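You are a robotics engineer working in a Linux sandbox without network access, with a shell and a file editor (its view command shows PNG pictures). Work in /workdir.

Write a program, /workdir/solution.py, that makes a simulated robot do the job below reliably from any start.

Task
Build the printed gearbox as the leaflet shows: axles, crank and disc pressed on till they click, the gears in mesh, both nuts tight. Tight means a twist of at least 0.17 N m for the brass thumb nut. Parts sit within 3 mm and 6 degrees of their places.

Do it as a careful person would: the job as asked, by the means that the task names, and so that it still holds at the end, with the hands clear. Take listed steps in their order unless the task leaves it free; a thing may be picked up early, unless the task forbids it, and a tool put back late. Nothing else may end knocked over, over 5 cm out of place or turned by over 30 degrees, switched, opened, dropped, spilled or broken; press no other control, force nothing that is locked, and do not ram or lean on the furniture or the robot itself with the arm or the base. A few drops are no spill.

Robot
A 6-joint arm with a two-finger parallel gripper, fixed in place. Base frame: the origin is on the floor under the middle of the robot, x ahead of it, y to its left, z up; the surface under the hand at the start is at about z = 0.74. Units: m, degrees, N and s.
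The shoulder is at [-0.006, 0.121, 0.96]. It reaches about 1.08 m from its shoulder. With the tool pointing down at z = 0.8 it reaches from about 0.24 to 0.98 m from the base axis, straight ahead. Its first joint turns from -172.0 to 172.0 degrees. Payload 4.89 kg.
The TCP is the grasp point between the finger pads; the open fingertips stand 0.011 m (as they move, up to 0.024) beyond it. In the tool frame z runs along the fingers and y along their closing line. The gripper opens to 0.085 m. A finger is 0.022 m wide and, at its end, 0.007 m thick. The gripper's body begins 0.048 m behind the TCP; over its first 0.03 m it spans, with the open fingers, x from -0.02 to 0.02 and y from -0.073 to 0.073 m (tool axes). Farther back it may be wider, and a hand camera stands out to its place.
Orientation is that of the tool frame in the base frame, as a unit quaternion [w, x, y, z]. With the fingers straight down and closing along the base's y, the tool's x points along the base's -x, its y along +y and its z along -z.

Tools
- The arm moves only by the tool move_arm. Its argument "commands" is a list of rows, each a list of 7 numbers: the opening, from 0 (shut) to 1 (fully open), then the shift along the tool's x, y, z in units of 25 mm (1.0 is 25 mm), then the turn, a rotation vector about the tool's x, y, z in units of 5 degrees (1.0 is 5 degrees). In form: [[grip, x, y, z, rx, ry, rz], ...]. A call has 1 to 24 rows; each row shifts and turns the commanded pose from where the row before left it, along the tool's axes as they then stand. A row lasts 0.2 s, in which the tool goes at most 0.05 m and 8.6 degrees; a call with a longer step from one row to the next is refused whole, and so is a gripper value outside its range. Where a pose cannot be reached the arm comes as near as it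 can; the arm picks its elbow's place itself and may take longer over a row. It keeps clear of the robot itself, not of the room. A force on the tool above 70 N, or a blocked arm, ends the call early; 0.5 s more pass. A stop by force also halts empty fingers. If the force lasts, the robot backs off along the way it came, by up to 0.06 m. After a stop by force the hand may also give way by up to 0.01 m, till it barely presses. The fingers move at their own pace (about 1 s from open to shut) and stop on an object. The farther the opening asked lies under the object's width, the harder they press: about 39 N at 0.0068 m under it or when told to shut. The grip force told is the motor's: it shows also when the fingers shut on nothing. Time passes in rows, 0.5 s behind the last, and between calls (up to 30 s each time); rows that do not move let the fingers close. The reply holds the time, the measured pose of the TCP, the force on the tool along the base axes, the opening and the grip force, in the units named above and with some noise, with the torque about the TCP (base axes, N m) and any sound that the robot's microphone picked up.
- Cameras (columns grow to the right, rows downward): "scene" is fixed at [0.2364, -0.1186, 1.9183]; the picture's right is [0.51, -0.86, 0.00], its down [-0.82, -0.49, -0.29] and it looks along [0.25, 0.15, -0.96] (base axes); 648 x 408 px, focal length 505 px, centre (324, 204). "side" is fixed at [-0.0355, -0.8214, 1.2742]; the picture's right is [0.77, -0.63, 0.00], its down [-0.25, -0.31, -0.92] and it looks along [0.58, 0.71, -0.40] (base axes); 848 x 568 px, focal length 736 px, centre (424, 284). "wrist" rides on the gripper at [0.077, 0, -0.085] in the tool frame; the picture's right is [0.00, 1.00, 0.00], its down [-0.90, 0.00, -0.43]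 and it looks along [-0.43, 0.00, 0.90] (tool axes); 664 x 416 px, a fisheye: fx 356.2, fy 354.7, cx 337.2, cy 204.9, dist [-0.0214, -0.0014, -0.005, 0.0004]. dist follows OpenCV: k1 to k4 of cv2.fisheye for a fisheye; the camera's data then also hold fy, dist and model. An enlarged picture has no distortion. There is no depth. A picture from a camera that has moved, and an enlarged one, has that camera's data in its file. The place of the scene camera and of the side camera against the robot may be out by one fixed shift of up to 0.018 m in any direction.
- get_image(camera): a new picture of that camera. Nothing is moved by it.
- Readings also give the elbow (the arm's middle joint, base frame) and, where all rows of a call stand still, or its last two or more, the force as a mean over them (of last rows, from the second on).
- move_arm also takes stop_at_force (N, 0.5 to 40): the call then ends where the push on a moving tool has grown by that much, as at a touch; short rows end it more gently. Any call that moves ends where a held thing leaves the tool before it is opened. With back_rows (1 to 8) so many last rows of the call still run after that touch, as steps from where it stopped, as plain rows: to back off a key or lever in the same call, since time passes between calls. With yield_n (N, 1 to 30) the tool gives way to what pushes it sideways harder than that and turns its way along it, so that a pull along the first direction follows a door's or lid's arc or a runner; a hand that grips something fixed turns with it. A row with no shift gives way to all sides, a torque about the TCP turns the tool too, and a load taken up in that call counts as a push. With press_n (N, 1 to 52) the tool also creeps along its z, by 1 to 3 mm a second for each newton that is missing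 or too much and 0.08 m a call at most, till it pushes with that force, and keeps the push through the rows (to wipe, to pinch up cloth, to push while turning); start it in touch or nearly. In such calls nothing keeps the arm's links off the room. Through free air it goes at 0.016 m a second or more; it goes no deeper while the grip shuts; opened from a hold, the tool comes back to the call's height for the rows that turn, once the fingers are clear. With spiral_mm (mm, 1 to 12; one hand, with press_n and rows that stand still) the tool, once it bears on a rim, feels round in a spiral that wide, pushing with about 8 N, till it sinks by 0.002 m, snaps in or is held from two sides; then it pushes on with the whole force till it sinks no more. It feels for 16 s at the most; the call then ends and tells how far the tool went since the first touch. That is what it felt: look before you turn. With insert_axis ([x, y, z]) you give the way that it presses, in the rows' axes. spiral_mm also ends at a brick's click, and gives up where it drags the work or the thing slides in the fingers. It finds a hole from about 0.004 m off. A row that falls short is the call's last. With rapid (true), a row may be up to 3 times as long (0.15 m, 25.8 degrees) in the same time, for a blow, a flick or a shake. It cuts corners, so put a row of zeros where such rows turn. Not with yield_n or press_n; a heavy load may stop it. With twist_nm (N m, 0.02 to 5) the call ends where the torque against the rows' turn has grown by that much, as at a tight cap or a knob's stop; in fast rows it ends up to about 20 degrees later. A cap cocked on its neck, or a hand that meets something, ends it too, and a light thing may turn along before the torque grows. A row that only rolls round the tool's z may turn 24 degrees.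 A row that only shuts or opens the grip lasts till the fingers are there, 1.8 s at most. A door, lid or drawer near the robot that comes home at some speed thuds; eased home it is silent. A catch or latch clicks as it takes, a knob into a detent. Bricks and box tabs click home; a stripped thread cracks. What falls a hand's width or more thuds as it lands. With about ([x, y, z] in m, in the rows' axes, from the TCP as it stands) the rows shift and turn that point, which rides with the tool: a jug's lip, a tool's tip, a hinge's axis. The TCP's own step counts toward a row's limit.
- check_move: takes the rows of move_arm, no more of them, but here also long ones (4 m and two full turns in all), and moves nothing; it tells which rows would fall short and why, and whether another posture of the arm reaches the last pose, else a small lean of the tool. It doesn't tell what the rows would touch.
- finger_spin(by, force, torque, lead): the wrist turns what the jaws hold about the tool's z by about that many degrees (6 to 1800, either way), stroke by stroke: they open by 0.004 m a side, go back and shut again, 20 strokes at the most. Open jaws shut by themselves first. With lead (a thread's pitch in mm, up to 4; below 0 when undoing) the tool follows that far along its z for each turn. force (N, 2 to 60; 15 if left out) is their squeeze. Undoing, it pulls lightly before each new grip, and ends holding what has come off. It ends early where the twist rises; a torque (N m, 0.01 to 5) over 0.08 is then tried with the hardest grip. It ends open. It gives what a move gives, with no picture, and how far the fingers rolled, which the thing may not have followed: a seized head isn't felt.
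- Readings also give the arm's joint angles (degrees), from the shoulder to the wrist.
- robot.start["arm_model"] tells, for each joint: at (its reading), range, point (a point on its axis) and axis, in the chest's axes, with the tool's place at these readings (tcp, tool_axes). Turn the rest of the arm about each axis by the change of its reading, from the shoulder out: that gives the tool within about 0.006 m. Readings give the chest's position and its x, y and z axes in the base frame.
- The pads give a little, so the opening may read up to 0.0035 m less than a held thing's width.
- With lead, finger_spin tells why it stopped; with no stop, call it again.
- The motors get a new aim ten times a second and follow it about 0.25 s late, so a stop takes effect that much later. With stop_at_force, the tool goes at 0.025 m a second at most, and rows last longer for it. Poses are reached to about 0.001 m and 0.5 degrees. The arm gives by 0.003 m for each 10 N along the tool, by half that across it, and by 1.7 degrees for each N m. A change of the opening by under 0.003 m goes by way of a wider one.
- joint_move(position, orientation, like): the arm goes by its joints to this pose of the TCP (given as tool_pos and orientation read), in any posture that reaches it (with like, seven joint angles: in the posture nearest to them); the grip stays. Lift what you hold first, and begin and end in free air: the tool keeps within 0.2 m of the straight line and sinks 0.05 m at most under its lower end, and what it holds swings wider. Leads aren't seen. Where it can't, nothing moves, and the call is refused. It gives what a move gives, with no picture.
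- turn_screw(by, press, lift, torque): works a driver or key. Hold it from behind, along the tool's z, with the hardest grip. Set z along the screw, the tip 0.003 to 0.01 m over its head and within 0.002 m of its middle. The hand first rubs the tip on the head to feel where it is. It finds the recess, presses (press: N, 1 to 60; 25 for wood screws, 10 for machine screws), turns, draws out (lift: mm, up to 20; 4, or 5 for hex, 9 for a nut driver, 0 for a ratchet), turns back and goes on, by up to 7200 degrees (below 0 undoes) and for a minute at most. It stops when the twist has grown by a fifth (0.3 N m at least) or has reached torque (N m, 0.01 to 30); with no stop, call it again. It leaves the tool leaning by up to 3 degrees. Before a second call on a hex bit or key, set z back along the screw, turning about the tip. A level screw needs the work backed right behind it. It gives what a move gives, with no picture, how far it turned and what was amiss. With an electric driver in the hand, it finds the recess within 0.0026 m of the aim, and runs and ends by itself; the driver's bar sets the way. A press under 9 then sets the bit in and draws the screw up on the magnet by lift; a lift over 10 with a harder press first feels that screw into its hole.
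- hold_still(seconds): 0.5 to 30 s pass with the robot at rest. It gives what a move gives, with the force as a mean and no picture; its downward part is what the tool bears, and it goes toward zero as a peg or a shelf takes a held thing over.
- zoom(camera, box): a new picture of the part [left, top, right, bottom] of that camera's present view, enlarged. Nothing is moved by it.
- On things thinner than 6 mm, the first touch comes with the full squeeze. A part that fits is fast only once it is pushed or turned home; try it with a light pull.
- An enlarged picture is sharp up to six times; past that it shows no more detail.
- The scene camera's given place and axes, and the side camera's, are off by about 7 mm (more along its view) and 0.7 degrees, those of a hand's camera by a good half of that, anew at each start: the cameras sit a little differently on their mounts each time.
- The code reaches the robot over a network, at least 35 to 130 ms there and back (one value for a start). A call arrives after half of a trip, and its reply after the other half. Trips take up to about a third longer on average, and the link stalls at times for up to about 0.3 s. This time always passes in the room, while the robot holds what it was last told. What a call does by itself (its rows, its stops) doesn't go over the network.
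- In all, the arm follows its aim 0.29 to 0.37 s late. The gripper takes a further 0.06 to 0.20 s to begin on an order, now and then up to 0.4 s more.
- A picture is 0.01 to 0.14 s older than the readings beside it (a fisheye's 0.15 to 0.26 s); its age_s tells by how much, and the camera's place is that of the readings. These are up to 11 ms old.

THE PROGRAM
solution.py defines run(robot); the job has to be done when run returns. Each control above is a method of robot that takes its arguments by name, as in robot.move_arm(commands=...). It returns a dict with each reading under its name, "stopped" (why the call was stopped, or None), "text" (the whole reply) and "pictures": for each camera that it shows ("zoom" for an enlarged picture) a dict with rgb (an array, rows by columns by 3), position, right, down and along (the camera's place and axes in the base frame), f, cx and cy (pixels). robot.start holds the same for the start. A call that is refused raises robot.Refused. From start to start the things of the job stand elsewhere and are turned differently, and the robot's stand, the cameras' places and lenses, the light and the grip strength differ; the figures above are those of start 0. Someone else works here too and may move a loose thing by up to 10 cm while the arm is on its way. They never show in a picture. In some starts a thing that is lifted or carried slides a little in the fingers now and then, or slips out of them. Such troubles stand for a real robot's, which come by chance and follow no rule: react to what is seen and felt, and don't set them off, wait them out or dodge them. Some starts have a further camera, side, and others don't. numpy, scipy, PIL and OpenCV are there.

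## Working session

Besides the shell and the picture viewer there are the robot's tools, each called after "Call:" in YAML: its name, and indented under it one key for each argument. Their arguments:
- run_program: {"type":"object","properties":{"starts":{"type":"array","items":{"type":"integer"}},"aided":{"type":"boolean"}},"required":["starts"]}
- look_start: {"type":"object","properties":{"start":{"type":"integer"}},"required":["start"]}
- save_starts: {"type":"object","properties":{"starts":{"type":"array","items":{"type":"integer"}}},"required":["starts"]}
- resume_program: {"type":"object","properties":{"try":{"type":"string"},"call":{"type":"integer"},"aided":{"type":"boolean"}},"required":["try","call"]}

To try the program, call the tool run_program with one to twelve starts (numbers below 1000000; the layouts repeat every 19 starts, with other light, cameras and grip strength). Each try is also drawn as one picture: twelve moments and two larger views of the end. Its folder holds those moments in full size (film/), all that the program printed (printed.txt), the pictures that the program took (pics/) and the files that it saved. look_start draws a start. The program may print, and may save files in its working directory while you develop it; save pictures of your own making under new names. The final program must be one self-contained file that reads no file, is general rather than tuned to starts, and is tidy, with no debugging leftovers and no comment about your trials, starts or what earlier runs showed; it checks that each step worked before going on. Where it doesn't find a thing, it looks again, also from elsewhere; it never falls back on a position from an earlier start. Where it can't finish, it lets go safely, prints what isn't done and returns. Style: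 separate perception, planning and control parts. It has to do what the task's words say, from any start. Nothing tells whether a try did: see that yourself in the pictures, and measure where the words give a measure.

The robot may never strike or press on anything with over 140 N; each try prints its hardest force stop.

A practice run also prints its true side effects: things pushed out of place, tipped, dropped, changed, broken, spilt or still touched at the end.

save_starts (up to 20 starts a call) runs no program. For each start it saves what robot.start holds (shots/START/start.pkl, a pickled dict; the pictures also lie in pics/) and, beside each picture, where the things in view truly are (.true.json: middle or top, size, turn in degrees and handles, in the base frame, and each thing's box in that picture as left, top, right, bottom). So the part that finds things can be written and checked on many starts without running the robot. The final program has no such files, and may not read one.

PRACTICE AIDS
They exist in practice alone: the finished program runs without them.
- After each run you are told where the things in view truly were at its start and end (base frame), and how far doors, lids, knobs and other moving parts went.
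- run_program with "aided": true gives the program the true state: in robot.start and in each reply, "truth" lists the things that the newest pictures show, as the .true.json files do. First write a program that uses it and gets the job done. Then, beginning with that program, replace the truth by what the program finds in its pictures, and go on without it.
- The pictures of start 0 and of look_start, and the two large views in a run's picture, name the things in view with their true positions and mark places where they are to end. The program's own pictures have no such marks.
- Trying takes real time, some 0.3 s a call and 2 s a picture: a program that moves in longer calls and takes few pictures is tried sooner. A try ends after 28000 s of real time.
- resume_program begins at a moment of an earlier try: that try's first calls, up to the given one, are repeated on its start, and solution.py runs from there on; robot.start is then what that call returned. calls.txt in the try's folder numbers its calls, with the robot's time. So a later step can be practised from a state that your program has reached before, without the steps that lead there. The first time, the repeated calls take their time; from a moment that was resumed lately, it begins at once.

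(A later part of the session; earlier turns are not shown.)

```bash
cd /workdir && cat x5run.py x1.py x4run.py mkx.py dev.py show.py t8.py t16.py mont.py
```

```text
import pickle
CAL_VIEWS = ((0, -15, 0, 0.27, 25, 0, 0), (0, 30, 0, 0.27, 20, 0, 0), (0, 0, 0, 0.2, 15, 0, 0), (0, 0, 0, 0.33, 15, 0, .12), (0, 0, 0, 0.33, 15, 0, -.12),
             (80, 15, 20, 0.27, 15, 0, 0), (140, 0, 0, 0.22, 15, 0, 0), (-80, 15, -20, 0.27, 15, 0, 0), (-130, 10, 0, 0.36, 15, 0, 0))
def run(robot):
    a=Arm(robot); T=robot.start['truth']; log=[]
    for k in range(3):
        if any(t['name']=='bridge bar' for t in T) and any(t['name']=='gearbox base' for t in T): break
        T=T+robot.get_image(camera=['scene','side','wrist'][k])['truth']
    base=[t for t in T if t['name']=='gearbox base'][0]; bar=[t for t in T if t['name']=='bridge bar'][0]
    B=frame((*bar['centre'][:2],.74),bar['yaw']+90); yaw=bar['yaw']+90
    leaf=Thing(LEAFLET,B@frame((.075,.25,0))@LEANING_BACK); bs=Thing(BASE,frame((*base['centre'][:2],.74),base['yaw']))
    sp=Space(a.kinematics,.74,[leaf,bs]); a.opening=WIDEST
    def shot(tag,*args):
        v=a.view(*args); log.append(dict(tag=tag,rgb=v.rgb,stated=v.stated,focal=v.focal,centre=v.centre,gap=a.gap,dist=v.fisheye))
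    def go(p):
        r=sp.route(a.aim,p,WIDEST)
        if r is None: print('no route'); return False
        a.follow(r,still=2)
        if length(a.pose[:3,3]-p[:3,3])>.005: print('short',a.reply['text'][-200:])
        return True
    for i,y in enumerate((.67,.26,-.15)):
        for x in (-.36,-.12,.12)[::1 if i%2==0 else -1]:
            if y==.26 and x>0: x=.02
            p=next(sp.viewpoints(apply(B,(x,y,0)),.37,yaw,15),None)
            if p is None: print('none',x,y); continue
            if go(p): shot('survey')
    y0=heading(bs.position-a.kinematics.origin)
    for turn,pitch,roll,d,bear,dx,dy in CAL_VIEWS:
        c=bs.position+UP*.022
        p=sp.lookout(c+direction(y0+90)*dy,d,y0+turn,pitch,roll,bear)
        if not sp.free(p): print('not free',turn,pitch,roll,d); continue
        if go(p): shot('cal',c,.13)
    pickle.dump(dict(log=log,truth=T,bench=B),open('log.pkl','wb'))

import pickle
np.set_printoptions(suppress=True,linewidth=200,precision=4)
CAL=%CAL%
Z=0.7392
class Wrap:
    def __init__(s,r,st): s.r=r; s.start=st
    def __getattr__(s,k): return getattr(s.r,k)
class X:
    def __init__(s,robot):
        if 'arm_model' not in robot.start or 'tool_pos' not in robot.start:
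            st=dict(robot.hold_still(seconds=.5)); st['pictures']=robot.get_image(camera='wrist')['pictures']; st['arm_model']=%MODEL%; robot=Wrap(robot,st)
        s.a=Arm(robot); s.r=robot; s.a.mount=mount_error(np.array(CAL)); s.base=Thing(BASE,frame((.4021,-.0258,Z),20.7)); s.placed=[]; s.log=[]
    def say(s,tag,ref=None):
        r=s.a.reply; e=''
        if ref is not None: e=(s.a.pose[:3,3]-ref[:3,3])*1000; e='err %s %s'%(e.round(1),rotation_vector(s.a.pose@inverse(ref)).round(2))
        extra=[l for l in r['text'].split('\n') if not l.startswith(('time','tool_pos','orientation','ft_force','moment','finger_','joint','elbow','chest','stopped','mean force'))]
        print(f"{r['time']:.1f} {tag} {e} F{r['ft_force']} M{r['moment']} gap {r['finger_gap']} {r['finger_force']} {str(r['stopped'])[:80]} {extra}")
    def view(s,tag,c,rad,things,blockers=()):
        v=s.a.view(c,rad,blockers); s.cur=dict(tag=tag,rgb=v.rgb,stated=v.stated,focal=v.focal,centre=v.centre,gap=s.a.gap); s.log.append(s.cur); return v
    def note(s,*things): s.cur['things']=[(t.model.name,t.pose) for t in things]
    def travel(s,goal):
        z=Z+0.15; a=s.a
        p0=shifted(a.aim,UP*max(0,z-a.aim[2,3])); p1=shifted(goal,UP*max(0,z-goal[2,3]))
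        a.follow(a.kinematics.blend(a.aim,p0)+a.kinematics.blend(p0,p1)+a.kinematics.blend(p1,goal),still=2)
    def pick(s,model,pos,width,level,yaw=10,pyaw=0,spare=14,close=None):
        a=s.a; a.opening=WIDEST; t=Thing(model,frame(pos,pyaw))
        s.travel(frame(t.position+UP*(model.height+0.055),axes=hand_axes(yaw)))
        v=s.view('look '+model.name,t.middle,max(model.radius,0.02)+0.025,[])
        ys=pyaw+np.arange(-8,8,2) if model is CRANK else np.arange(0,30 if model.period==30 else 180 if model in(BLUE,GREEN) else 14,1.5) if model in (PINION,BLUE,GREEN,RED) else [pyaw]
        t=search([v],[t.at(frame(pos,y)) for y in ys],grid(.008,.001),.001); assert refine([v],t,[3,3,0,0,0,3*bool(model.period)]).match>.4; t=refine([v],t,[3,3,0,0,0,3*bool(model.period)]); s.note(t)
        print('==',model.name,t.position,round(heading(t.pose[:,0]),1),round(t.match,2))
        if close is not None: yaw+=wrap(heading(t.pose[:,0])+close[0]-yaw,close[1])
        g=frame(t.position+UP*(level*MM+fingertip(width*MM)),axes=hand_axes(yaw))
        a.opening=(width+spare)*MM
        a.move(shifted(g,UP*(model.height-level*MM+0.008)),step=.015); a.move(g,stop_at_force=8); s.say('at part',g)
        a.set_fingers(0,still=2); s.say('gripped',g)
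        v=s.view('grip '+model.name,apply(t.pose,UP*min(model.height,(level+5)*MM)),max(model.radius,0.03)+0.01,[])
        c=inverse(a.pose)@t.pose; c[1,3]=0; u=refine([v],t.at(a.pose@c),[2,2,0,0,0,5*bool(model.period)]); s.note(u)
        s.held=u.at(inverse(a.pose)@u.pose); print('in hand',s.held.position*1000,round(u.match,2))
        a.shift(UP*0.03,step=.01); s.say('lifted')
    def place(s,x,seat,top,yaw=0,spin=None):
        """hover with the part's foot 8 mm over `top`; returns the seated tool pose"""
        a=s.a; m=s.held.model
        def seated():
            g=frame(axes=hand_axes(heading(s.base.pose[:,0])+yaw)); 
            if m is BAR: g=turned(g,UP*wrap(heading(s.base.pose[:,0])-heading((g@s.held.pose)[:,0]),180),np.zeros(3))
            return shifted(g,apply(s.base.pose,np.array([x,0,DECK+seat])*MM)-apply(g,s.held.position))
        s.travel(shifted(seated(),UP*(top-seat+10)*MM))
        h=s.held.at(a.pose@s.held.pose)
        v=s.view('hover '+m.name,h.position,0.07,[],s.placed+[h])
        b=refine([v],s.base,[1,1,0,0,0,.5]); v.blockers=v.blockers[-1:]
        u=refine([v],h,[2,1,0,0,0,3*bool(m.period)],axes=a.pose[:3,:3]); f=refine([v],h,[2,1,2,1,3,3*bool(m.period)],axes=a.pose[:3,:3]); s.note(b,u)
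        print('base moved',(b.position-s.base.position)*1000,round(heading(b.pose[:,0])-heading(s.base.pose[:,0]),2),round(b.match,2),'held moved',(inverse(a.pose)@u.pose)[:3,3]*1000-s.held.position*1000,round(u.match,2),
              'free',((inverse(a.pose)@f.pose)[:3,3]*1000-s.held.position*1000).round(2),round(tilt(f.pose),2),round(f.match,2))
        s.base=b; s.held=u.at(inverse(a.pose)@u.pose); g=seated()
        a.move(shifted(g,UP*(top-seat+6)*MM),step=.003); near=shifted(g,UP*(top-seat+2.5)*MM); a.move(near,step=.002); s.say('near',near)
        return g
    def release(s,width,spare=10,up=0.07):
        a=s.a; s.placed.append(s.held.at(a.pose@s.held.pose))
        a.set_fingers((width+spare)*MM,still=2); s.say('opened'); a.shift(UP*up,step=.02)
    def check(s,dz=0):
        a=s.a; a.set_fingers(WIDEST,still=2); t=s.placed[-1]; v=s.view('done '+t.model.name,t.middle,0.06,[],s.placed[:-1])
        u=refine([v],t,[2,2,3,0,0,5*bool(t.model.period)],3*MM); s.note(u); print('placed at',apply(inverse(s.base.pose),u.position)*1000,round(u.match,2)); s.placed[-1]=u
    def save(s): pickle.dump(s.log,open('log.pkl','wb')); print('.'*2500)
def run(robot):
    s=X(robot); a=s.a
    def fit(x,seat,top,w,yaw=0,check=True):
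        g=s.place(x,seat,top,yaw)
        a.move(shifted(g,UP*(top-8-seat)*MM),step=.002,stop_at_force=5); s.say('on',shifted(g,UP*(top-8-seat)*MM))
        for k in range(2):
            if a.reply['stopped'] and a.pose[2,3]-g[2,3]>0.003:
                a.follow([],still=2,press_n=8,spiral_mm=3); s.say('spiral',g)
            a.move(shifted(g,-UP*.002),step=.005,stop_at_force=9); s.say('down',g)
            if a.pose[2,3]-g[2,3]<0.003: break
        if check: s.release(w); s.check()
        return g
    try:
        for k,y in ((0,.2155),(3,.275)):
            s.pick(AXLE,(.666,y,Z+.006),8,45); g=fit(AXLE_X[k],-14,0,8,check=False)
            a.follow([],still=3,press_n=15); s.say('press',g); a.shift(UP*a.force[2]*GIVE); s.release(8)
        s.pick(LONG,(.703,.104,Z),18,13); fit(AXLE_X[3],0,56,18)
        s.pick(PINION,(.689,.014,Z),17.8,46); fit(AXLE_X[0],0,56,17.8)
        s.pick(RED,(.586,-.27,Z+.006),17.8,20); fit(AXLE_X[3],27,56,17.8)
        for p,x in (((.654,.487,Z),-STUD),((.57,.525,Z),STUD)):
            s.pick(PILLAR,p,18,35); fit(x,0,68,18)
        s.pick(BAR,(.694,-.274,Z+.018),30,-4,yaw=-80,pyaw=-88,close=(0,180)); fit(0,46,68,30)
        for p,x in (((.7925,.2393,Z),-STUD),((.4904,.4729,Z),STUD)):
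            s.pick(NUT,p,24.6,2); g=s.place(x,54,68)
            a.move(shifted(g,-UP*.002),step=.002,stop_at_force=4); s.say('touch',g)
            if x>0: a.follow([],still=2,press_n=5,spiral_mm=2); s.say('spiral',g)
            for k in range(3):
                a.read(robot.finger_spin(by=1800 if x>0 else 1080,lead=1.0,torque=0.25 if x<0 else 0.3)); a.lose_track(); s.say('spin',g)
                t=s.held.at(s.base.pose@frame((x*MM,0,.077))); v=s.view('nut',t.middle,0.03,[])
                u=refine([v],t,[.3,.3,3,0,0,0],3*MM); s.note(u); print('nut at',apply(inverse(s.base.pose),u.position)*1000,round(u.match,2))
                if a.reply['stopped'] or 'twist' in a.reply['text']: break
            a.opening=a.gap
            if x<0:
                a.set_fingers(0,still=2)
                a.move(turned(a.aim,-UP*24,a.aim[:3,3]),twist_nm=0.2); s.say('tried',g)
                a.set_fingers(.04,still=2)
            a.shift(UP*.06)
        for m,p,w,lev,x,kw in ((DISC,(.4194,-.1948,Z),52,12,AXLE_X[3],{}),(CRANK,(.3185,-.271,Z),26,2,AXLE_X[0],dict(yaw=-60,pyaw=-97,close=(180,360)))):
            if m is CRANK: kw=dict(yaw=60,pyaw=-97,close=(180,360))
            s.pick(m,p,w,lev,**kw); g=s.place(x,55,66,yaw=0 if m is DISC else 180-360*0)
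            a.move(shifted(g,-UP*.002),step=.002,stop_at_force=5); s.say('touch',g)
            if a.pose[2,3]-g[2,3]>0.008: a.follow([],still=2,press_n=8,spiral_mm=3); s.say('spiral',g)
            for f in (8,14,20,26):
                a.follow([],still=5,press_n=f); s.say(f'press {f}',g)
            a.shift(UP*a.force[2]*GIVE); s.say('eased',g); a.shift(UP*.002); s.say('pull',g); a.shift(-UP*.002)
            s.release(w); s.check()
    except Exception:
        import traceback; print(traceback.format_exc())
    s.travel(frame((.5,0,.95),axes=hand_axes(0)))
    O=a.kinematics.origin*[1,1,0]
    for z in (.765,.80,.83,.87,.95):
        for pitch in (0,15,30,-15):
            out=[]
            for yaw in (-20,70,-110,140):
                P=[frame(O+(r,0,z),axes=hand_axes(yaw,pitch*(1 if yaw!=140 else -1))) for r in np.arange(.38,.155,-.01)]
                path=[a.aim]+P; st=[inverse(p)@q for p,q in zip(path,path[1:])]
                t=robot.check_move(commands=[[1,*(q[:3,3]/.025).tolist(),*(rotation_vector(q)/5).tolist()] for q in st])['text']
                m=re.search(r'rows? (\d+)',t); k=int(m.group(1))-1 if m else 22; po=a.kinematics.posture(P[k]); out.append((round(.38-k*.01,2),round(float(po.stretch),2)))
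            print(z,pitch,out)
    print(t)
    s.save()
import sys,pickle
from dev import text
cal=pickle.load(open('cal005.pkl','rb'))[0][4:10]
open('solution.py','w').write(text('a_head','b_geom','b_models','c_view','e_arm','f_ctl')+''.join(open(f).read() for f in sys.argv[1:]).replace('%CAL%',repr(cal.tolist())).replace('%MODEL%',repr(pickle.load(open('shots/0/start.pkl','rb'))['arm_model'])))
import pickle, glob, cv2, numpy as np, os, json
from mont import mont
np.set_printoptions(suppress=True,linewidth=200,precision=4)
def text(*names): return ''.join(open(f'/workdir/src/{n}.py').read() for n in names)
def load(*names):
    import sys, types
    m=types.ModuleType('sol'); sys.modules['sol']=m
    exec(compile(text(*names),'all','exec'),m.__dict__); return {k:v for k,v in m.__dict__.items() if not k.startswith('__')}
def overlay(view,things,crop=None,size=640):
    im=view.rgb[:,:,::-1].copy()
    E=[view.edges(t) for t in things]
    px=np.vstack([e[1] for e in E]+[np.zeros((0,2))]); w=np.concatenate([e[3] for e in E]+[[]])
    lo=np.zeros(2); k=1.0
    if crop and len(px):
        c=(px.min(0)+px.max(0))/2; h=np.ptp(px,axis=0).max()/2*crop; lo=c-h; k=size/(2*h)
        im=cv2.warpAffine(im,np.array([[k,0,-lo[0]*k],[0,k,-lo[1]*k]]),(size,size),flags=cv2.INTER_CUBIC)
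    for p,ww in zip((px-lo)*k,w): cv2.circle(im,(int(p[0]*16),int(p[1]*16)),14,(0,255,0) if ww>.5 else (255,255,0),-1,cv2.LINE_AA,4)
    return im
from dev import *
import sys
G=load('a_head','b_geom','b_models','c_view','e_arm'); globals().update(G)
M={m.name:m for m in G.values() if isinstance(m,Model)}
cal=mount_error(pickle.load(open('cal005.pkl','rb'))[0][4:10])
def mk(e,mount=cal):
    S=e['stated']; v=View(dict(rgb=e['rgb'],right=S[:3,0],down=S[:3,1],along=S[:3,2],position=S[:3,3],f=e['focal'][0],cx=e['centre'][0]+.5,cy=e['centre'][1]+.5),mount)
    v.blockers=[Thing(hand_model(round(e['gap']/MM)),S@inverse(CAMERA_ON_TOOL))]; return v
if __name__=='__main__':
    ims=[]
    for r,pat in zip(sys.argv[2::2],sys.argv[3::2]):
        L=pickle.load(open(glob.glob(f'runs/{r}*/log.pkl')[0],'rb'))
        for i,e in enumerate(L):
            if re.search(pat,f"{i} {e['tag']}"):
                ims.append(overlay(mk(e),[Thing(M[n],p) for n,p in e.get('things',[])]))
    mont(ims[:12],'v/a.png',int(sys.argv[1]),1560//int(sys.argv[1]))
from dev import *
globals().update(load('a_head','b_geom','c_view'))
PITCH=38.8
BASE=Model('base','black',[block(116,33,-14,0),],[(cylinder(4.2,0,0,((k-1.5)*PITCH,0)),0,1) for k in range(4)]+[(block(30,5.5,0,0,(-75,-26)),0,1)],360)
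def calib(V,base,mount=np.zeros(6),fs=False):
    x=np.r_[base.position,heading(base.pose[:,0]),mount,0]
    f0=[v.focal.copy() for v in V]
    def put(x):
        for v,f in zip(V,f0): v.remount(mount_error(x[4:10])); v.focal=f*(1+x[10])
        return base.at(frame(x[:3],x[3]))
    for reach in (14,10,6,4,2,2,2):
        b=put(x);obs=[]
        for v in V:
            P,px,n,w=v.edges(b);o,c=v.nearest_edges(px,n,reach)
            obs.append((apply(inverse(b.pose),P),px+n*o[:,None],n,(w>.5)*certainty(c)))
        def res(x):
            b=put(x)
            return np.concatenate([((v.project(apply(b.pose,P))-px)*n).sum(1)*w for v,(P,px,n,w) in zip(V,obs)]+[x[4:7]/0.005,x[7:10]/0.4,x[10:]/(0.01 if fs else 1e-6)])
        s=least_squares(res,x,loss='cauchy',f_scale=max(.3,reach/5),x_scale=np.r_[[1e-3]*3,.1,[1e-3]*3,[.1]*3,1e-3]);x=s.x
    b=put(x)
    print(x[:4],x[4:7]*1000,x[7:],np.median(abs(s.fun[s.fun!=0])))
    print('  per view',[np.round((refine([v],b,[5,5,0,0,0,0],1*MM).position-b.position)[:2]*1000,2).tolist() for v in V])
    return x
if __name__=='__main__':
  out={}
  for st,b in ((0,(0.403,-0.026,21)),(1,(0.584,0.17,-14)),(4,(0.578,0.091,12))):
    L=pickle.load(open(f'runs/005_start{st}/log.pkl','rb'))
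    P=[p for p in L if p['tag']=='cal']+([p for p in pickle.load(open('runs/003_start0/log.pkl','rb')) if 'dist' not in p] if st==0 else [])
    base=Thing(BASE,frame((b[0],b[1],.761),b[2]))
    for fs in (0,1):
        x=calib([View(p) for p in P],base,fs=fs)
        if not fs: out[st]=x
  pickle.dump(out,open('cal005.pkl','wb'))
from dev import *
import time
globals().update(load('a_head','b_geom','b_models','c_view','e_arm'))
def truth(k):
    T={}
    for g in glob.glob(f'shots/{k}/pics/*.true.json'):
        d=json.load(open(g)); d=d if isinstance(d,list) else d.get('things',d)
        for t in d: T[(t['name'],tuple(t['centre']))]=t
    return list(T.values())
if __name__=='__main__':
  exec(open('x5run.py').read())
  for k in range(19):
    s=pickle.load(open(f'shots/{k}/start.pkl','rb'));K=Kinematics(s);T=truth(k);t0=time.time()
    base=[t for t in T if t['name']=='gearbox base'][0]; bar=[t for t in T if t['name']=='bridge bar'][0]
    B=frame((*bar['centre'][:2],.74),bar['yaw']+90); yaw=bar['yaw']+90
    leaf=Thing(LEAFLET,B@frame((.075,.25,0))@LEANING_BACK); bs=Thing(BASE,frame((*base['centre'][:2],.74),base['yaw']))
    sp=Space(K,.74,[leaf,bs]); cur=frame(s['tool_pos'],axes=hand_axes(0)); out=[]
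    for i,y in enumerate((.67,.26,-.15)):
        for x in (-.36,-.12,.12)[::1 if i%2==0 else -1]:
            if y==.26 and x>0: x=.02
            p=next(sp.viewpoints(apply(B,(x,y,0)),.37,yaw,15)); r=sp.route(cur,p,WIDEST); cur=p
            out.append((len(r) if r is not None else None,round(heading(p[:3,1])-90-yaw),round(180-tilt(p))))
    y0=heading(bs.position-K.origin);o2=[]
    for turn,pitch,roll,d,bear,dx,dy in CAL_VIEWS:
        p=sp.lookout(bs.position+UP*.022+direction(y0+90)*dy,d,y0+turn,pitch,roll,bear)
        if sp.free(p): r=sp.route(cur,p,WIDEST); cur=p; o2.append(len(r) if r else None)
        else: o2.append('x')
    print(k,str(out).replace(' ',''),o2,round(time.time()-t0,1))
import sys, cv2, numpy as np
def mont(files, out, cols=2, w=None):
    ims=[cv2.imread(f) if isinstance(f,str) else f for f in files]
    if w is None: w=ims[0].shape[1]
    ims=[cv2.resize(i,(w,int(i.shape[0]*w/i.shape[1])),interpolation=cv2.INTER_AREA) for i in ims]
    h=max(i.shape[0] for i in ims)
    rows=(len(ims)+cols-1)//cols
    M=np.zeros((rows*h,cols*w,3),np.uint8)
    for k,i in enumerate(ims):
        M[(k//cols)*h:(k//cols)*h+i.shape[0],(k%cols)*w:(k%cols+1)*w]=i
    cv2.imwrite(out,M)
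if __name__=='__main__':
    mont(sys.argv[4:],sys.argv[1],int(sys.argv[2]),int(sys.argv[3]))
```

View /workdir/start0/pics/000_scene.png

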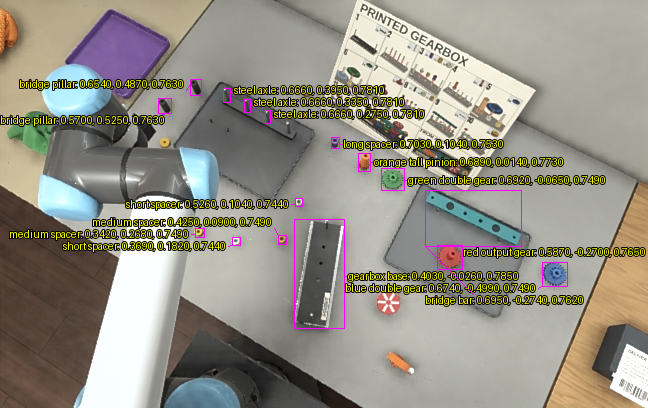

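View /workdir/start0/pics/000_side.png

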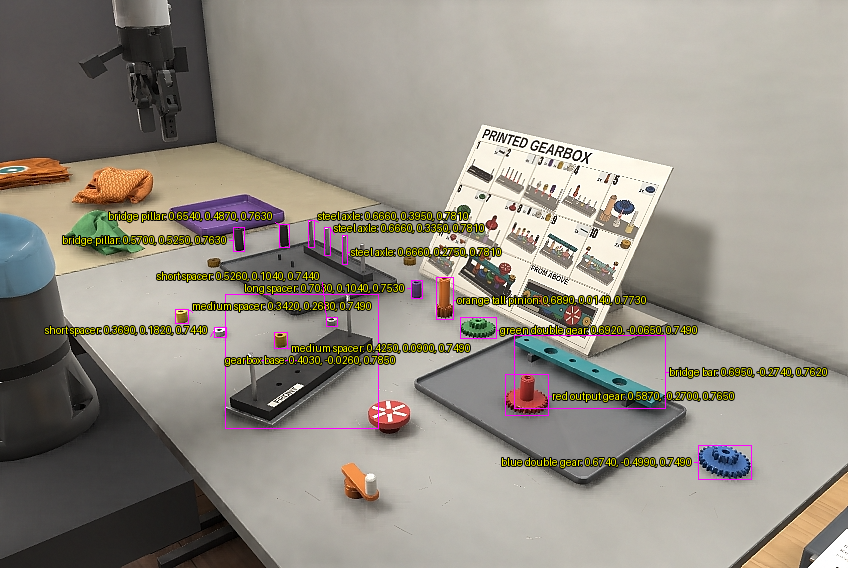

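Call:
run_program:
  starts: [0,1,2,3,4,5,6,7,8,9]
  aided: true

```text
start 0: the program ran to its end; ended at 57 s after 37 calls; force stops 0; side effects: none; picture: runs/010_start0/film.png
truly, at the start (base frame, m): gearbox base middle [0.403, -0.026, 0.785], turned 21.0 degrees; short spacer middle [0.369, 0.182, 0.744], turned 33.0 degrees; medium spacer middle [0.342, 0.268, 0.749], turned -43.0 degrees; long spacer middle [0.703, 0.104, 0.753], turned 81.0 degrees; medium spacer middle [0.425, 0.09, 0.749], turned 151.0 degrees; short spacer middle [0.526, 0.104, 0.744], turned -123.0 degrees; orange tall pinion middle [0.689, 0.014, 0.773], turned 88.0 degrees; blue double gear middle [0.674, -0.499, 0.749], turned 120.0 degrees; green double gear middle [0.692, -0.065, 0.749], turned -59.0 degrees; red output gear middle [0.587, -0.27, 0.765], turned -106.0 degrees; bridge bar middle [0.695, -0.274, 0.762], turned -88.0 degrees; bridge pillar middle [0.654, 0.487, 0.763], turned 56.0 degrees; bridge pillar middle [0.57, 0.525, 0.763], turned -86.0 degrees; steel axle middle [0.666, 0.395, 0.781], turned -90.0 degrees; steel axle middle [0.666, 0.335, 0.781], turned -90.0 degrees; steel axle middle [0.666, 0.275, 0.781], turned -90.0 degrees
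truly, at the end (base frame, m): gearbox base middle [0.403, -0.026, 0.785], turned 21.0 degrees; short spacer middle [0.369, 0.182, 0.744], turned 33.0 degrees; medium spacer middle [0.342, 0.268, 0.749], turned -43.0 degrees; long spacer middle [0.703, 0.104, 0.753], turned 81.0 degrees; medium spacer middle [0.425, 0.09, 0.749], turned 151.0 degrees; short spacer middle [0.526, 0.104, 0.744], turned -123.0 degrees; orange tall pinion middle [0.689, 0.014, 0.773], turned 88.0 degrees; blue double gear middle [0.674, -0.499, 0.749], turned 120.0 degrees; green double gear middle [0.692, -0.065, 0.749], turned -59.0 degrees; red output gear middle [0.587, -0.27, 0.765], turned -106.0 degrees; bridge bar middle [0.695, -0.274, 0.762], turned -88.0 degrees; bridge pillar middle [0.654, 0.487, 0.763], turned 56.0 degrees; bridge pillar middle [0.57, 0.525, 0.763], turned -86.0 degrees; steel axle middle [0.666, 0.395, 0.781], turned -90.0 degrees; steel axle middle [0.666, 0.335, 0.781], turned -90.0 degrees; steel axle middle [0.666, 0.275, 0.781], turned -90.0 degrees
short 2, -40.0]
elbow: [-0.1623, 0.2331, 1.2378]
joints allow a turn about the tool's z of: [210.0, -130.0]
chest position: [0.0, 0.0, 0.9601]
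chest axes: [[1.0, 0.0, 0.0], [0.0, 1.0, 0.0], [0.0, 0.0, 1.0]]

start 1: the program ran to its end; ended at 54 s after 37 calls; force stops 0; side effects: none; picture: runs/010_start1/film.png
truly, at the start (base frame, m): gearbox base middle [0.584, 0.17, 0.785], turned -14.0 degrees; short spacer middle [0.756, 0.275, 0.744], turned -75.0 degrees; medium spacer middle [0.643, 0.639, 0.749], turned 138.0 degrees; long spacer middle [0.902, 0.464, 0.753], turned 113.0 degrees; medium spacer middle [0.793, 0.284, 0.749], turned -6.0 degrees; short spacer middle [0.475, 0.469, 0.744], turned -60.0 degrees; orange tall pinion middle [0.659, -0.039, 0.779], turned -105.0 degrees; blue double gear middle [0.927, -0.163, 0.749], turned -10.0 degrees; green double gear middle [0.482, -0.02, 0.749], turned 12.0 degrees; red output gear middle [0.699, -0.194, 0.765], turned -168.0 degrees; bridge bar middle [0.778, -0.135, 0.762], turned -90.0 degrees; bridge pillar middle [0.838, 0.602, 0.763], turned 173.0 degrees; bridge pillar middle [0.604, 0.522, 0.769], turned -150.0 degrees; steel axle middle [0.766, 0.545, 0.781], turned -90.0 degrees; steel axle middle [0.766, 0.485, 0.781], turned -90.0 degrees; steel axle middle [0.766, 0.425, 0.781], turned -90.0 degrees
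truly, at the end (base frame, m): gearbox base middle [0.584, 0.17, 0.785], turned -14.0 degrees; short spacer middle [0.756, 0.275, 0.744], turned -75.0 degrees; medium spacer middle [0.643, 0.639, 0.749], turned 138.0 degrees; long spacer middle [0.902, 0.464, 0.753], turned 113.0 degrees; medium spacer middle [0.793, 0.284, 0.749], turned -6.0 degrees; short spacer middle [0.475, 0.469, 0.744], turned -60.0 degrees; orange tall pinion middle [0.659, -0.039, 0.779], turned -105.0 degrees; blue double gear middle [0.927, -0.163, 0.749], turned -10.0 degrees; green double gear middle [0.482, -0.02, 0.749], turned 12.0 degrees; red output gear middle [0.699, -0.194, 0.765], turned -168.0 degrees; bridge bar middle [0.778, -0.135, 0.762], turned -90.0 degrees; bridge pillar middle [0.838, 0.602, 0.763], turned 173.0 degrees; bridge pillar middle [0.604, 0.522, 0.769], turned -150.0 degrees; steel axle middle [0.766, 0.545, 0.781], turned -90.0 degrees; steel axle middle [0.766, 0.485, 0.781], turned -90.0 degrees; steel axle middle [0.766, 0.425, 0.781], turned -90.0 degrees
short 1.0]
elbow: [0.3056, -0.1426, 1.2759]
joints allow a turn about the tool's z of: [200.0, -140.0]
chest position: [-0.0, -0.0001, 0.9599]
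chest axes: [[1.0, 0.0, 0.0], [0.0, 1.0, 0.0], [0.0, 0.0, 1.0]]

start 2: the program ran to its end; ended at 56 s after 37 calls; force stops 0; side effects: none; picture: runs/010_start2/film.png
truly, at the start (base frame, m): gearbox base middle [0.544, 0.06, 0.785], turned -1.0 degrees; short spacer middle [0.543, 0.426, 0.744], turned 61.0 degrees; medium spacer middle [0.721, 0.452, 0.755], turned -15.0 degrees; long spacer middle [0.821, 0.023, 0.753], turned 104.0 degrees; medium spacer middle [0.929, 0.437, 0.749], turned 45.0 degrees; short spacer middle [0.637, 0.317, 0.75], turned -82.0 degrees; orange tall pinion middle [0.707, -0.121, 0.779], turned 1.0 degrees; blue double gear middle [0.746, -0.436, 0.749], turned -154.0 degrees; green double gear middle [0.76, -0.019, 0.749], turned -173.0 degrees; red output gear middle [0.528, -0.198, 0.759], turned -104.0 degrees; bridge bar middle [0.778, -0.235, 0.762], turned -90.0 degrees; bridge pillar middle [0.814, 0.11, 0.763], turned 74.0 degrees; bridge pillar middle [0.65, 0.564, 0.763], turned 176.0 degrees; steel axle middle [0.763, 0.435, 0.781], turned -91.0 degrees; steel axle middle [0.762, 0.375, 0.781], turned -91.0 degrees; steel axle middle [0.76, 0.315, 0.781], turned -91.0 degrees
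truly, at the end (base frame, m): gearbox base middle [0.544, 0.06, 0.785], turned -1.0 degrees; short spacer middle [0.543, 0.426, 0.744], turned 61.0 degrees; medium spacer middle [0.721, 0.452, 0.755], turned -15.0 degrees; long spacer middle [0.821, 0.023, 0.753], turned 104.0 degrees; medium spacer middle [0.929, 0.437, 0.749], turned 45.0 degrees; short spacer middle [0.637, 0.317, 0.75], turned -82.0 degrees; orange tall pinion middle [0.707, -0.121, 0.779], turned 1.0 degrees; blue double gear middle [0.746, -0.436, 0.749], turned -154.0 degrees; green double gear middle [0.76, -0.019, 0.749], turned -173.0 degrees; red output gear middle [0.528, -0.198, 0.759], turned -104.0 degrees; bridge bar middle [0.778, -0.235, 0.762], turned -90.0 degrees; bridge pillar middle [0.814, 0.11, 0.763], turned 74.0 degrees; bridge pillar middle [0.65, 0.564, 0.763], turned 176.0 degrees; steel axle middle [0.763, 0.435, 0.781], turned -91.0 degrees; steel axle middle [0.762, 0.375, 0.781], turned -91.0 degrees; steel axle middle [0.76, 0.315, 0.781], turned -91.0 degrees

start 3: the program ran to its end; ended at 53 s after 37 calls; force stops 0; side effects: none; picture: runs/010_start3/film.png
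truly, at the start (base frame, m): gearbox base middle [0.612, 0.012, 0.785], turned -90.0 degrees; short spacer middle [0.619, 0.507, 0.744], turned 105.0 degrees; medium spacer middle [0.539, 0.096, 0.749], turned -27.0 degrees; long spacer middle [0.597, 0.416, 0.759], turned 74.0 degrees; medium spacer middle [0.516, -0.092, 0.749], turned 41.0 degrees; short spacer middle [0.464, 0.134, 0.744], turned -91.0 degrees; orange tall pinion middle [0.538, 0.003, 0.773], turned -4.0 degrees; blue double gear middle [0.91, -0.263, 0.749], turned -42.0 degrees; green double gear middle [0.715, 0.081, 0.749], turned 34.0 degrees; red output gear middle [0.457, -0.172, 0.759], turned 99.0 degrees; bridge bar middle [0.728, -0.285, 0.762], turned -90.0 degrees; bridge pillar middle [0.774, 0.357, 0.763], turned 120.0 degrees; bridge pillar middle [0.72, 0.239, 0.769], turned 17.0 degrees; steel axle middle [0.693, 0.404, 0.781], turned -91.0 degrees; steel axle middle [0.693, 0.344, 0.781], turned -91.0 degrees; steel axle middle [0.692, 0.284, 0.781], turned -91.0 degrees
truly, at the end (base frame, m): gearbox base middle [0.612, 0.012, 0.785], turned -90.0 degrees; short spacer middle [0.619, 0.507, 0.744], turned 105.0 degrees; medium spacer middle [0.539, 0.096, 0.749], turned -27.0 degrees; long spacer middle [0.597, 0.416, 0.759], turned 74.0 degrees; medium spacer middle [0.516, -0.092, 0.749], turned 41.0 degrees; short spacer middle [0.464, 0.134, 0.744], turned -91.0 degrees; orange tall pinion middle [0.538, 0.003, 0.773], turned -4.0 degrees; blue double gear middle [0.91, -0.263, 0.749], turned -42.0 degrees; green double gear middle [0.715, 0.081, 0.749], turned 34.0 degrees; red output gear middle [0.457, -0.172, 0.759], turned 99.0 degrees; bridge bar middle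 [0.728, -0.285, 0.762], turned -90.0 degrees; bridge pillar middle [0.774, 0.357, 0.763], turned 120.0 degrees; bridge pillar middle [0.72, 0.239, 0.769], turned 17.0 degrees; steel axle middle [0.693, 0.404, 0.781], turned -91.0 degrees; steel axle middle [0.693, 0.344, 0.781], turned -91.0 degrees; steel axle middle [0.692, 0.284, 0.781], turned -91.0 degrees

start 4: the program ran to its end; ended at 53 s after 37 calls; force stops 0; side effects: none; picture: runs/010_start4/film.png
truly, at the start (base frame, m): gearbox base middle [0.578, 0.091, 0.785], turned 12.0 degrees; short spacer middle [0.7, 0.286, 0.75], turned -154.0 degrees; medium spacer middle [0.88, 0.485, 0.749], turned -34.0 degrees; long spacer middle [0.536, 0.274, 0.753], turned -98.0 degrees; medium spacer middle [0.712, 0.229, 0.755], turned 18.0 degrees; short spacer middle [0.733, 0.094, 0.744], turned 59.0 degrees; orange tall pinion middle [0.638, -0.02, 0.773], turned -107.0 degrees; blue double gear middle [0.47, -0.181, 0.749], turned -39.0 degrees; green double gear middle [0.728, -0.223, 0.755], turned 102.0 degrees; red output gear middle [0.763, 0.019, 0.759], turned -78.0 degrees; bridge bar middle [0.809, -0.236, 0.762], turned -86.0 degrees; bridge pillar middle [0.649, 0.372, 0.769], turned -5.0 degrees; bridge pillar middle [0.795, 0.338, 0.769], turned 117.0 degrees; steel axle middle [0.766, 0.445, 0.781], turned -90.0 degrees; steel axle middle [0.766, 0.385, 0.781], turned -90.0 degrees; steel axle middle [0.766, 0.325, 0.781], turned -90.0 degrees
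truly, at the end (base frame, m): gearbox base middle [0.578, 0.091, 0.785], turned 12.0 degrees; short spacer middle [0.7, 0.286, 0.75], turned -154.0 degrees; medium spacer middle [0.88, 0.485, 0.749], turned -34.0 degrees; long spacer middle [0.536, 0.274, 0.753], turned -98.0 degrees; medium spacer middle [0.712, 0.229, 0.755], turned 18.0 degrees; short spacer middle [0.733, 0.094, 0.744], turned 59.0 degrees; orange tall pinion middle [0.638, -0.02, 0.773], turned -107.0 degrees; blue double gear middle [0.47, -0.181, 0.749], turned -39.0 degrees; green double gear middle [0.728, -0.223, 0.755], turned 102.0 degrees; red output gear middle [0.763, 0.019, 0.759], turned -78.0 degrees; bridge bar middle [0.809, -0.236, 0.762], turned -86.0 degrees; bridge pillar middle [0.649, 0.372, 0.769], turned -5.0 degrees; bridge pillar middle [0.795, 0.338, 0.769], turned 117.0 degrees; steel axle middle [0.766, 0.445, 0.781], turned -90.0 degrees; steel axle middle [0.766, 0.385, 0.781], turned -90.0 degrees; steel axle middle [0.766, 0.325, 0.781], turned -90.0 degrees

start 5: the program ran to its end; ended at 56 s after 37 calls; force stops 0; side effects: none; picture: runs/010_start5/film.png
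truly, at the start (base frame, m): gearbox base middle [0.539, -0.282, 0.785], turned -34.0 degrees; short spacer middle [0.823, -0.349, 0.75], turned -27.0 degrees; medium spacer middle [0.609, -0.103, 0.749], turned -92.0 degrees; long spacer middle [0.785, -0.4, 0.753], turned 6.0 degrees; medium spacer middle [0.773, 0.012, 0.749], turned -137.0 degrees; short spacer middle [0.967, -0.393, 0.744], turned -134.0 degrees; orange tall pinion middle [0.558, -0.713, 0.773], turned -55.0 degrees; blue double gear middle [0.216, -0.684, 0.749], turned 140.0 degrees; green double gear middle [0.669, -0.489, 0.749], turned 169.0 degrees; red output gear middle [0.301, -0.443, 0.759], turned 95.0 degrees; bridge bar middle [0.49, -0.681, 0.762], turned -135.0 degrees; bridge pillar middle [0.705, -0.08, 0.763], turned -38.0 degrees; bridge pillar middle [0.841, -0.094, 0.769], turned -62.0 degrees; steel axle middle [0.962, -0.192, 0.781], turned -135.0 degrees; steel axle middle [0.92, -0.234, 0.781], turned -135.0 degrees; steel axle middle [0.878, -0.276, 0.781], turned -135.0 degrees
truly, at the end (base frame, m): gearbox base middle [0.539, -0.282, 0.785], turned -34.0 degrees; short spacer middle [0.823, -0.349, 0.75], turned -27.0 degrees; medium spacer middle [0.609, -0.103, 0.749], turned -92.0 degrees; long spacer middle [0.785, -0.4, 0.753], turned 6.0 degrees; medium spacer middle [0.773, 0.012, 0.749], turned -137.0 degrees; short spacer middle [0.967, -0.393, 0.744], turned -134.0 degrees; orange tall pinion middle [0.558, -0.713, 0.773], turned -55.0 degrees; blue double gear middle [0.216, -0.684, 0.749], turned 140.0 degrees; green double gear middle [0.669, -0.489, 0.749], turned 169.0 degrees; red output gear middle [0.301, -0.443, 0.759], turned 95.0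 degrees; bridge bar middle [0.49, -0.681, 0.762], turned -135.0 degrees; bridge pillar middle [0.705, -0.08, 0.763], turned -38.0 degrees; bridge pillar middle [0.841, -0.094, 0.769], turned -62.0 degrees; steel axle middle [0.962, -0.192, 0.781], turned -135.0 degrees; steel axle middle [0.92, -0.234, 0.781], turned -135.0 degrees; steel axle middle [0.878, -0.276, 0.781], turned -135.0 degrees

start 6: the program ran to its end; ended at 52 s after 35 calls; force stops 0; side effects: none; picture: runs/010_start6/film.png
truly, at the start (base frame, m): gearbox base middle [0.752, 0.272, 0.785], turned 22.0 degrees; short spacer middle [0.562, 0.626, 0.744], turned 81.0 degrees; medium spacer middle [0.506, 0.718, 0.749], turned 31.0 degrees; long spacer middle [0.331, 0.59, 0.753], turned -176.0 degrees; medium spacer middle [0.681, 0.407, 0.749], turned 168.0 degrees; short spacer middle [0.55, 0.209, 0.744], turned -14.0 degrees; orange tall pinion middle [0.963, 0.023, 0.779], turned -134.0 degrees; blue double gear middle [0.782, -0.094, 0.749], turned 23.0 degrees; green double gear middle [0.606, 0.135, 0.749], turned 31.0 degrees; red output gear middle [0.851, 0.159, 0.765], turned 69.0 degrees; bridge bar middle [0.964, 0.136, 0.762], turned -45.0 degrees; bridge pillar middle [0.623, 0.541, 0.763], turned 11.0 degrees; bridge pillar middle [0.38, 0.477, 0.769], turned 114.0 degrees; steel axle middle [0.474, 0.609, 0.781], turned -45.0 degrees; steel axle middle [0.517, 0.566, 0.781], turned -45.0 degrees; steel axle middle [0.559, 0.524, 0.781], turned -45.0 degrees
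truly, at the end (base frame, m): gearbox base middle [0.752, 0.272, 0.785], turned 22.0 degrees; short spacer middle [0.562, 0.626, 0.744], turned 81.0 degrees; medium spacer middle [0.506, 0.718, 0.749], turned 31.0 degrees; long spacer middle [0.331, 0.59, 0.753], turned -176.0 degrees; medium spacer middle [0.681, 0.407, 0.749], turned 168.0 degrees; short spacer middle [0.55, 0.209, 0.744], turned -14.0 degrees; orange tall pinion middle [0.963, 0.023, 0.779], turned -134.0 degrees; blue double gear middle [0.782, -0.094, 0.749], turned 23.0 degrees; green double gear middle [0.606, 0.135, 0.749], turned 31.0 degrees; red output gear middle [0.851, 0.159, 0.765], turned 69.0 degrees; bridge bar middle [0.964, 0.136, 0.762], turned -45.0 degrees; bridge pillar middle [0.623, 0.541, 0.763], turned 11.0 degrees; bridge pillar middle [0.38, 0.477, 0.769], turned 114.0 degrees; steel axle middle [0.474, 0.609, 0.781], turned -45.0 degrees; steel axle middle [0.517, 0.566, 0.781], turned -45.0 degrees; steel axle middle [0.559, 0.524, 0.781], turned -45.0 degrees
short 11.8]
elbow: [0.2302, 0.0321, 1.3491]
joints allow a turn about the tool's z of: [180.0, -160.0]
chest position: [0.0001, -0.0002, 0.96]
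chest axes: [[1.0, 0.0, 0.0], [0.0, 1.0, 0.0], [0.0, 0.0, 1.0]]
not free 0 30 0 0.27

start 7: the program ran to its end; ended at 56 s after 37 calls; force stops 0; side effects: none; picture: runs/010_start7/film.png
truly, at the start (base frame, m): gearbox base middle [0.564, 0.098, 0.785], turned -92.0 degrees; short spacer middle [0.6, 0.402, 0.75], turned 79.0 degrees; medium spacer middle [0.649, 0.137, 0.749], turned -131.0 degrees; long spacer middle [0.756, 0.456, 0.753], turned 92.0 degrees; medium spacer middle [0.682, 0.011, 0.749], turned 77.0 degrees; short spacer middle [0.742, 0.128, 0.744], turned 135.0 degrees; orange tall pinion middle [0.762, -0.168, 0.773], turned 51.0 degrees; blue double gear middle [0.861, -0.143, 0.749], turned -2.0 degrees; green double gear middle [0.458, -0.105, 0.749], turned -6.0 degrees; red output gear middle [0.315, -0.249, 0.759], turned 59.0 degrees; bridge bar middle [0.678, -0.185, 0.762], turned -90.0 degrees; bridge pillar middle [0.777, 0.386, 0.763], turned 8.0 degrees; bridge pillar middle [0.357, 0.374, 0.763], turned 33.0 degrees; steel axle middle [0.666, 0.495, 0.781], turned -90.0 degrees; steel axle middle [0.666, 0.435, 0.781], turned -90.0 degrees; steel axle middle [0.666, 0.375, 0.781], turned -90.0 degrees
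truly, at the end (base frame, m): gearbox base middle [0.564, 0.098, 0.785], turned -92.0 degrees; short spacer middle [0.6, 0.402, 0.75], turned 79.0 degrees; medium spacer middle [0.649, 0.137, 0.749], turned -131.0 degrees; long spacer middle [0.756, 0.456, 0.753], turned 92.0 degrees; medium spacer middle [0.682, 0.011, 0.749], turned 77.0 degrees; short spacer middle [0.742, 0.128, 0.744], turned 135.0 degrees; orange tall pinion middle [0.762, -0.168, 0.773], turned 51.0 degrees; blue double gear middle [0.861, -0.143, 0.749], turned -2.0 degrees; green double gear middle [0.458, -0.105, 0.749], turned -6.0 degrees; red output gear middle [0.315, -0.249, 0.759], turned 59.0 degrees; bridge bar middle [0.678, -0.185, 0.762], turned -90.0 degrees; bridge pillar middle [0.777, 0.386, 0.763], turned 8.0 degrees; bridge pillar middle [0.357, 0.374, 0.763], turned 33.0 degrees; steel axle middle [0.666, 0.495, 0.781], turned -90.0 degrees; steel axle middle [0.666, 0.435, 0.781], turned -90.0 degrees; steel axle middle [0.666, 0.375, 0.781], turned -90.0 degrees

start 8: the program ran to its end; ended at 54 s after 37 calls; force stops 0; side effects: none; picture: runs/010_start8/film.png
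truly, at the start (base frame, m): gearbox base middle [0.659, -0.019, 0.785], turned 21.0 degrees; short spacer middle [0.572, 0.209, 0.744], turned 126.0 degrees; medium spacer middle [0.885, 0.336, 0.749], turned -10.0 degrees; long spacer middle [0.655, 0.164, 0.759], turned 81.0 degrees; medium spacer middle [0.578, 0.116, 0.749], turned -78.0 degrees; short spacer middle [0.842, 0.386, 0.75], turned -94.0 degrees; orange tall pinion middle [0.684, -0.338, 0.779], turned 163.0 degrees; blue double gear middle [0.844, -0.073, 0.749], turned -111.0 degrees; green double gear middle [0.561, -0.298, 0.749], turned -78.0 degrees; red output gear middle [0.941, -0.318, 0.759], turned 65.0 degrees; bridge bar middle [0.828, -0.335, 0.762], turned -90.0 degrees; bridge pillar middle [0.737, 0.292, 0.769], turned 104.0 degrees; bridge pillar middle [0.918, 0.277, 0.763], turned 130.0 degrees; steel axle middle [0.816, 0.345, 0.781], turned -90.0 degrees; steel axle middle [0.816, 0.285, 0.781], turned -90.0 degrees; steel axle middle [0.816, 0.225, 0.781], turned -90.0 degrees
truly, at the end (base frame, m): gearbox base middle [0.659, -0.019, 0.785], turned 21.0 degrees; short spacer middle [0.572, 0.209, 0.744], turned 126.0 degrees; medium spacer middle [0.885, 0.336, 0.749], turned -10.0 degrees; long spacer middle [0.655, 0.164, 0.759], turned 81.0 degrees; medium spacer middle [0.578, 0.116, 0.749], turned -78.0 degrees; short spacer middle [0.842, 0.386, 0.75], turned -94.0 degrees; orange tall pinion middle [0.684, -0.338, 0.779], turned 163.0 degrees; blue double gear middle [0.844, -0.073, 0.749], turned -111.0 degrees; green double gear middle [0.561, -0.298, 0.749], turned -78.0 degrees; red output gear middle [0.941, -0.318, 0.759], turned 65.0 degrees; bridge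 bar middle [0.828, -0.335, 0.762], turned -90.0 degrees; bridge pillar middle [0.737, 0.292, 0.769], turned 104.0 degrees; bridge pillar middle [0.918, 0.277, 0.763], turned 130.0 degrees; steel axle middle [0.816, 0.345, 0.781], turned -90.0 degrees; steel axle middle [0.816, 0.285, 0.781], turned -90.0 degrees; steel axle middle [0.816, 0.225, 0.781], turned -90.0 degrees

start 9: the program ran to its end; ended at 54 s after 37 calls; force stops 0; side effects: none; picture: runs/010_start9/film.png
truly, at the start (base frame, m): gearbox base middle [0.504, 0.052, 0.785], turned 63.0 degrees; short spacer middle [0.443, 0.493, 0.744], turned -179.0 degrees; medium spacer middle [0.635, 0.486, 0.755], turned 154.0 degrees; long spacer middle [0.45, 0.554, 0.753], turned -75.0 degrees; medium spacer middle [0.409, 0.341, 0.749], turned 146.0 degrees; short spacer middle [0.599, 0.377, 0.75], turned -84.0 degrees; orange tall pinion middle [0.746, -0.265, 0.773], turned -78.0 degrees; blue double gear middle [0.306, -0.234, 0.749], turned -119.0 degrees; green double gear middle [0.707, 0.027, 0.749], turned -105.0 degrees; red output gear middle [0.541, -0.239, 0.765], turned -114.0 degrees; bridge bar middle [0.678, -0.235, 0.762], turned -90.0 degrees; bridge pillar middle [0.625, 0.417, 0.769], turned -54.0 degrees; bridge pillar middle [0.422, 0.391, 0.763], turned -152.0 degrees; steel axle middle [0.666, 0.445, 0.781], turned -90.0 degrees; steel axle middle [0.666, 0.385, 0.781], turned -90.0 degrees; steel axle middle [0.666, 0.325, 0.781], turned -90.0 degrees
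truly, at the end (base frame, m): gearbox base middle [0.504, 0.052, 0.785], turned 63.0 degrees; short spacer middle [0.443, 0.493, 0.744], turned -179.0 degrees; medium spacer middle [0.635, 0.486, 0.755], turned 154.0 degrees; long spacer middle [0.45, 0.554, 0.753], turned -75.0 degrees; medium spacer middle [0.409, 0.341, 0.749], turned 146.0 degrees; short spacer middle [0.599, 0.377, 0.75], turned -84.0 degrees; orange tall pinion middle [0.746, -0.265, 0.773], turned -78.0 degrees; blue double gear middle [0.306, -0.234, 0.749], turned -119.0 degrees; green double gear middle [0.707, 0.027, 0.749], turned -105.0 degrees; red output gear middle [0.541, -0.239, 0.765], turned -114.0 degrees; bridge bar middle [0.678, -0.235, 0.762], turned -90.0 degrees; bridge pillar middle [0.625, 0.417, 0.769], turned -54.0 degrees; bridge pillar middle [0.422, 0.391, 0.763], turned -152.0 degrees; steel axle middle [0.666, 0.445, 0.781], turned -90.0 degrees; steel axle middle [0.666, 0.385, 0.781], turned -90.0 degrees; steel axle middle [0.666, 0.325, 0.781], turned -90.0 degrees
```

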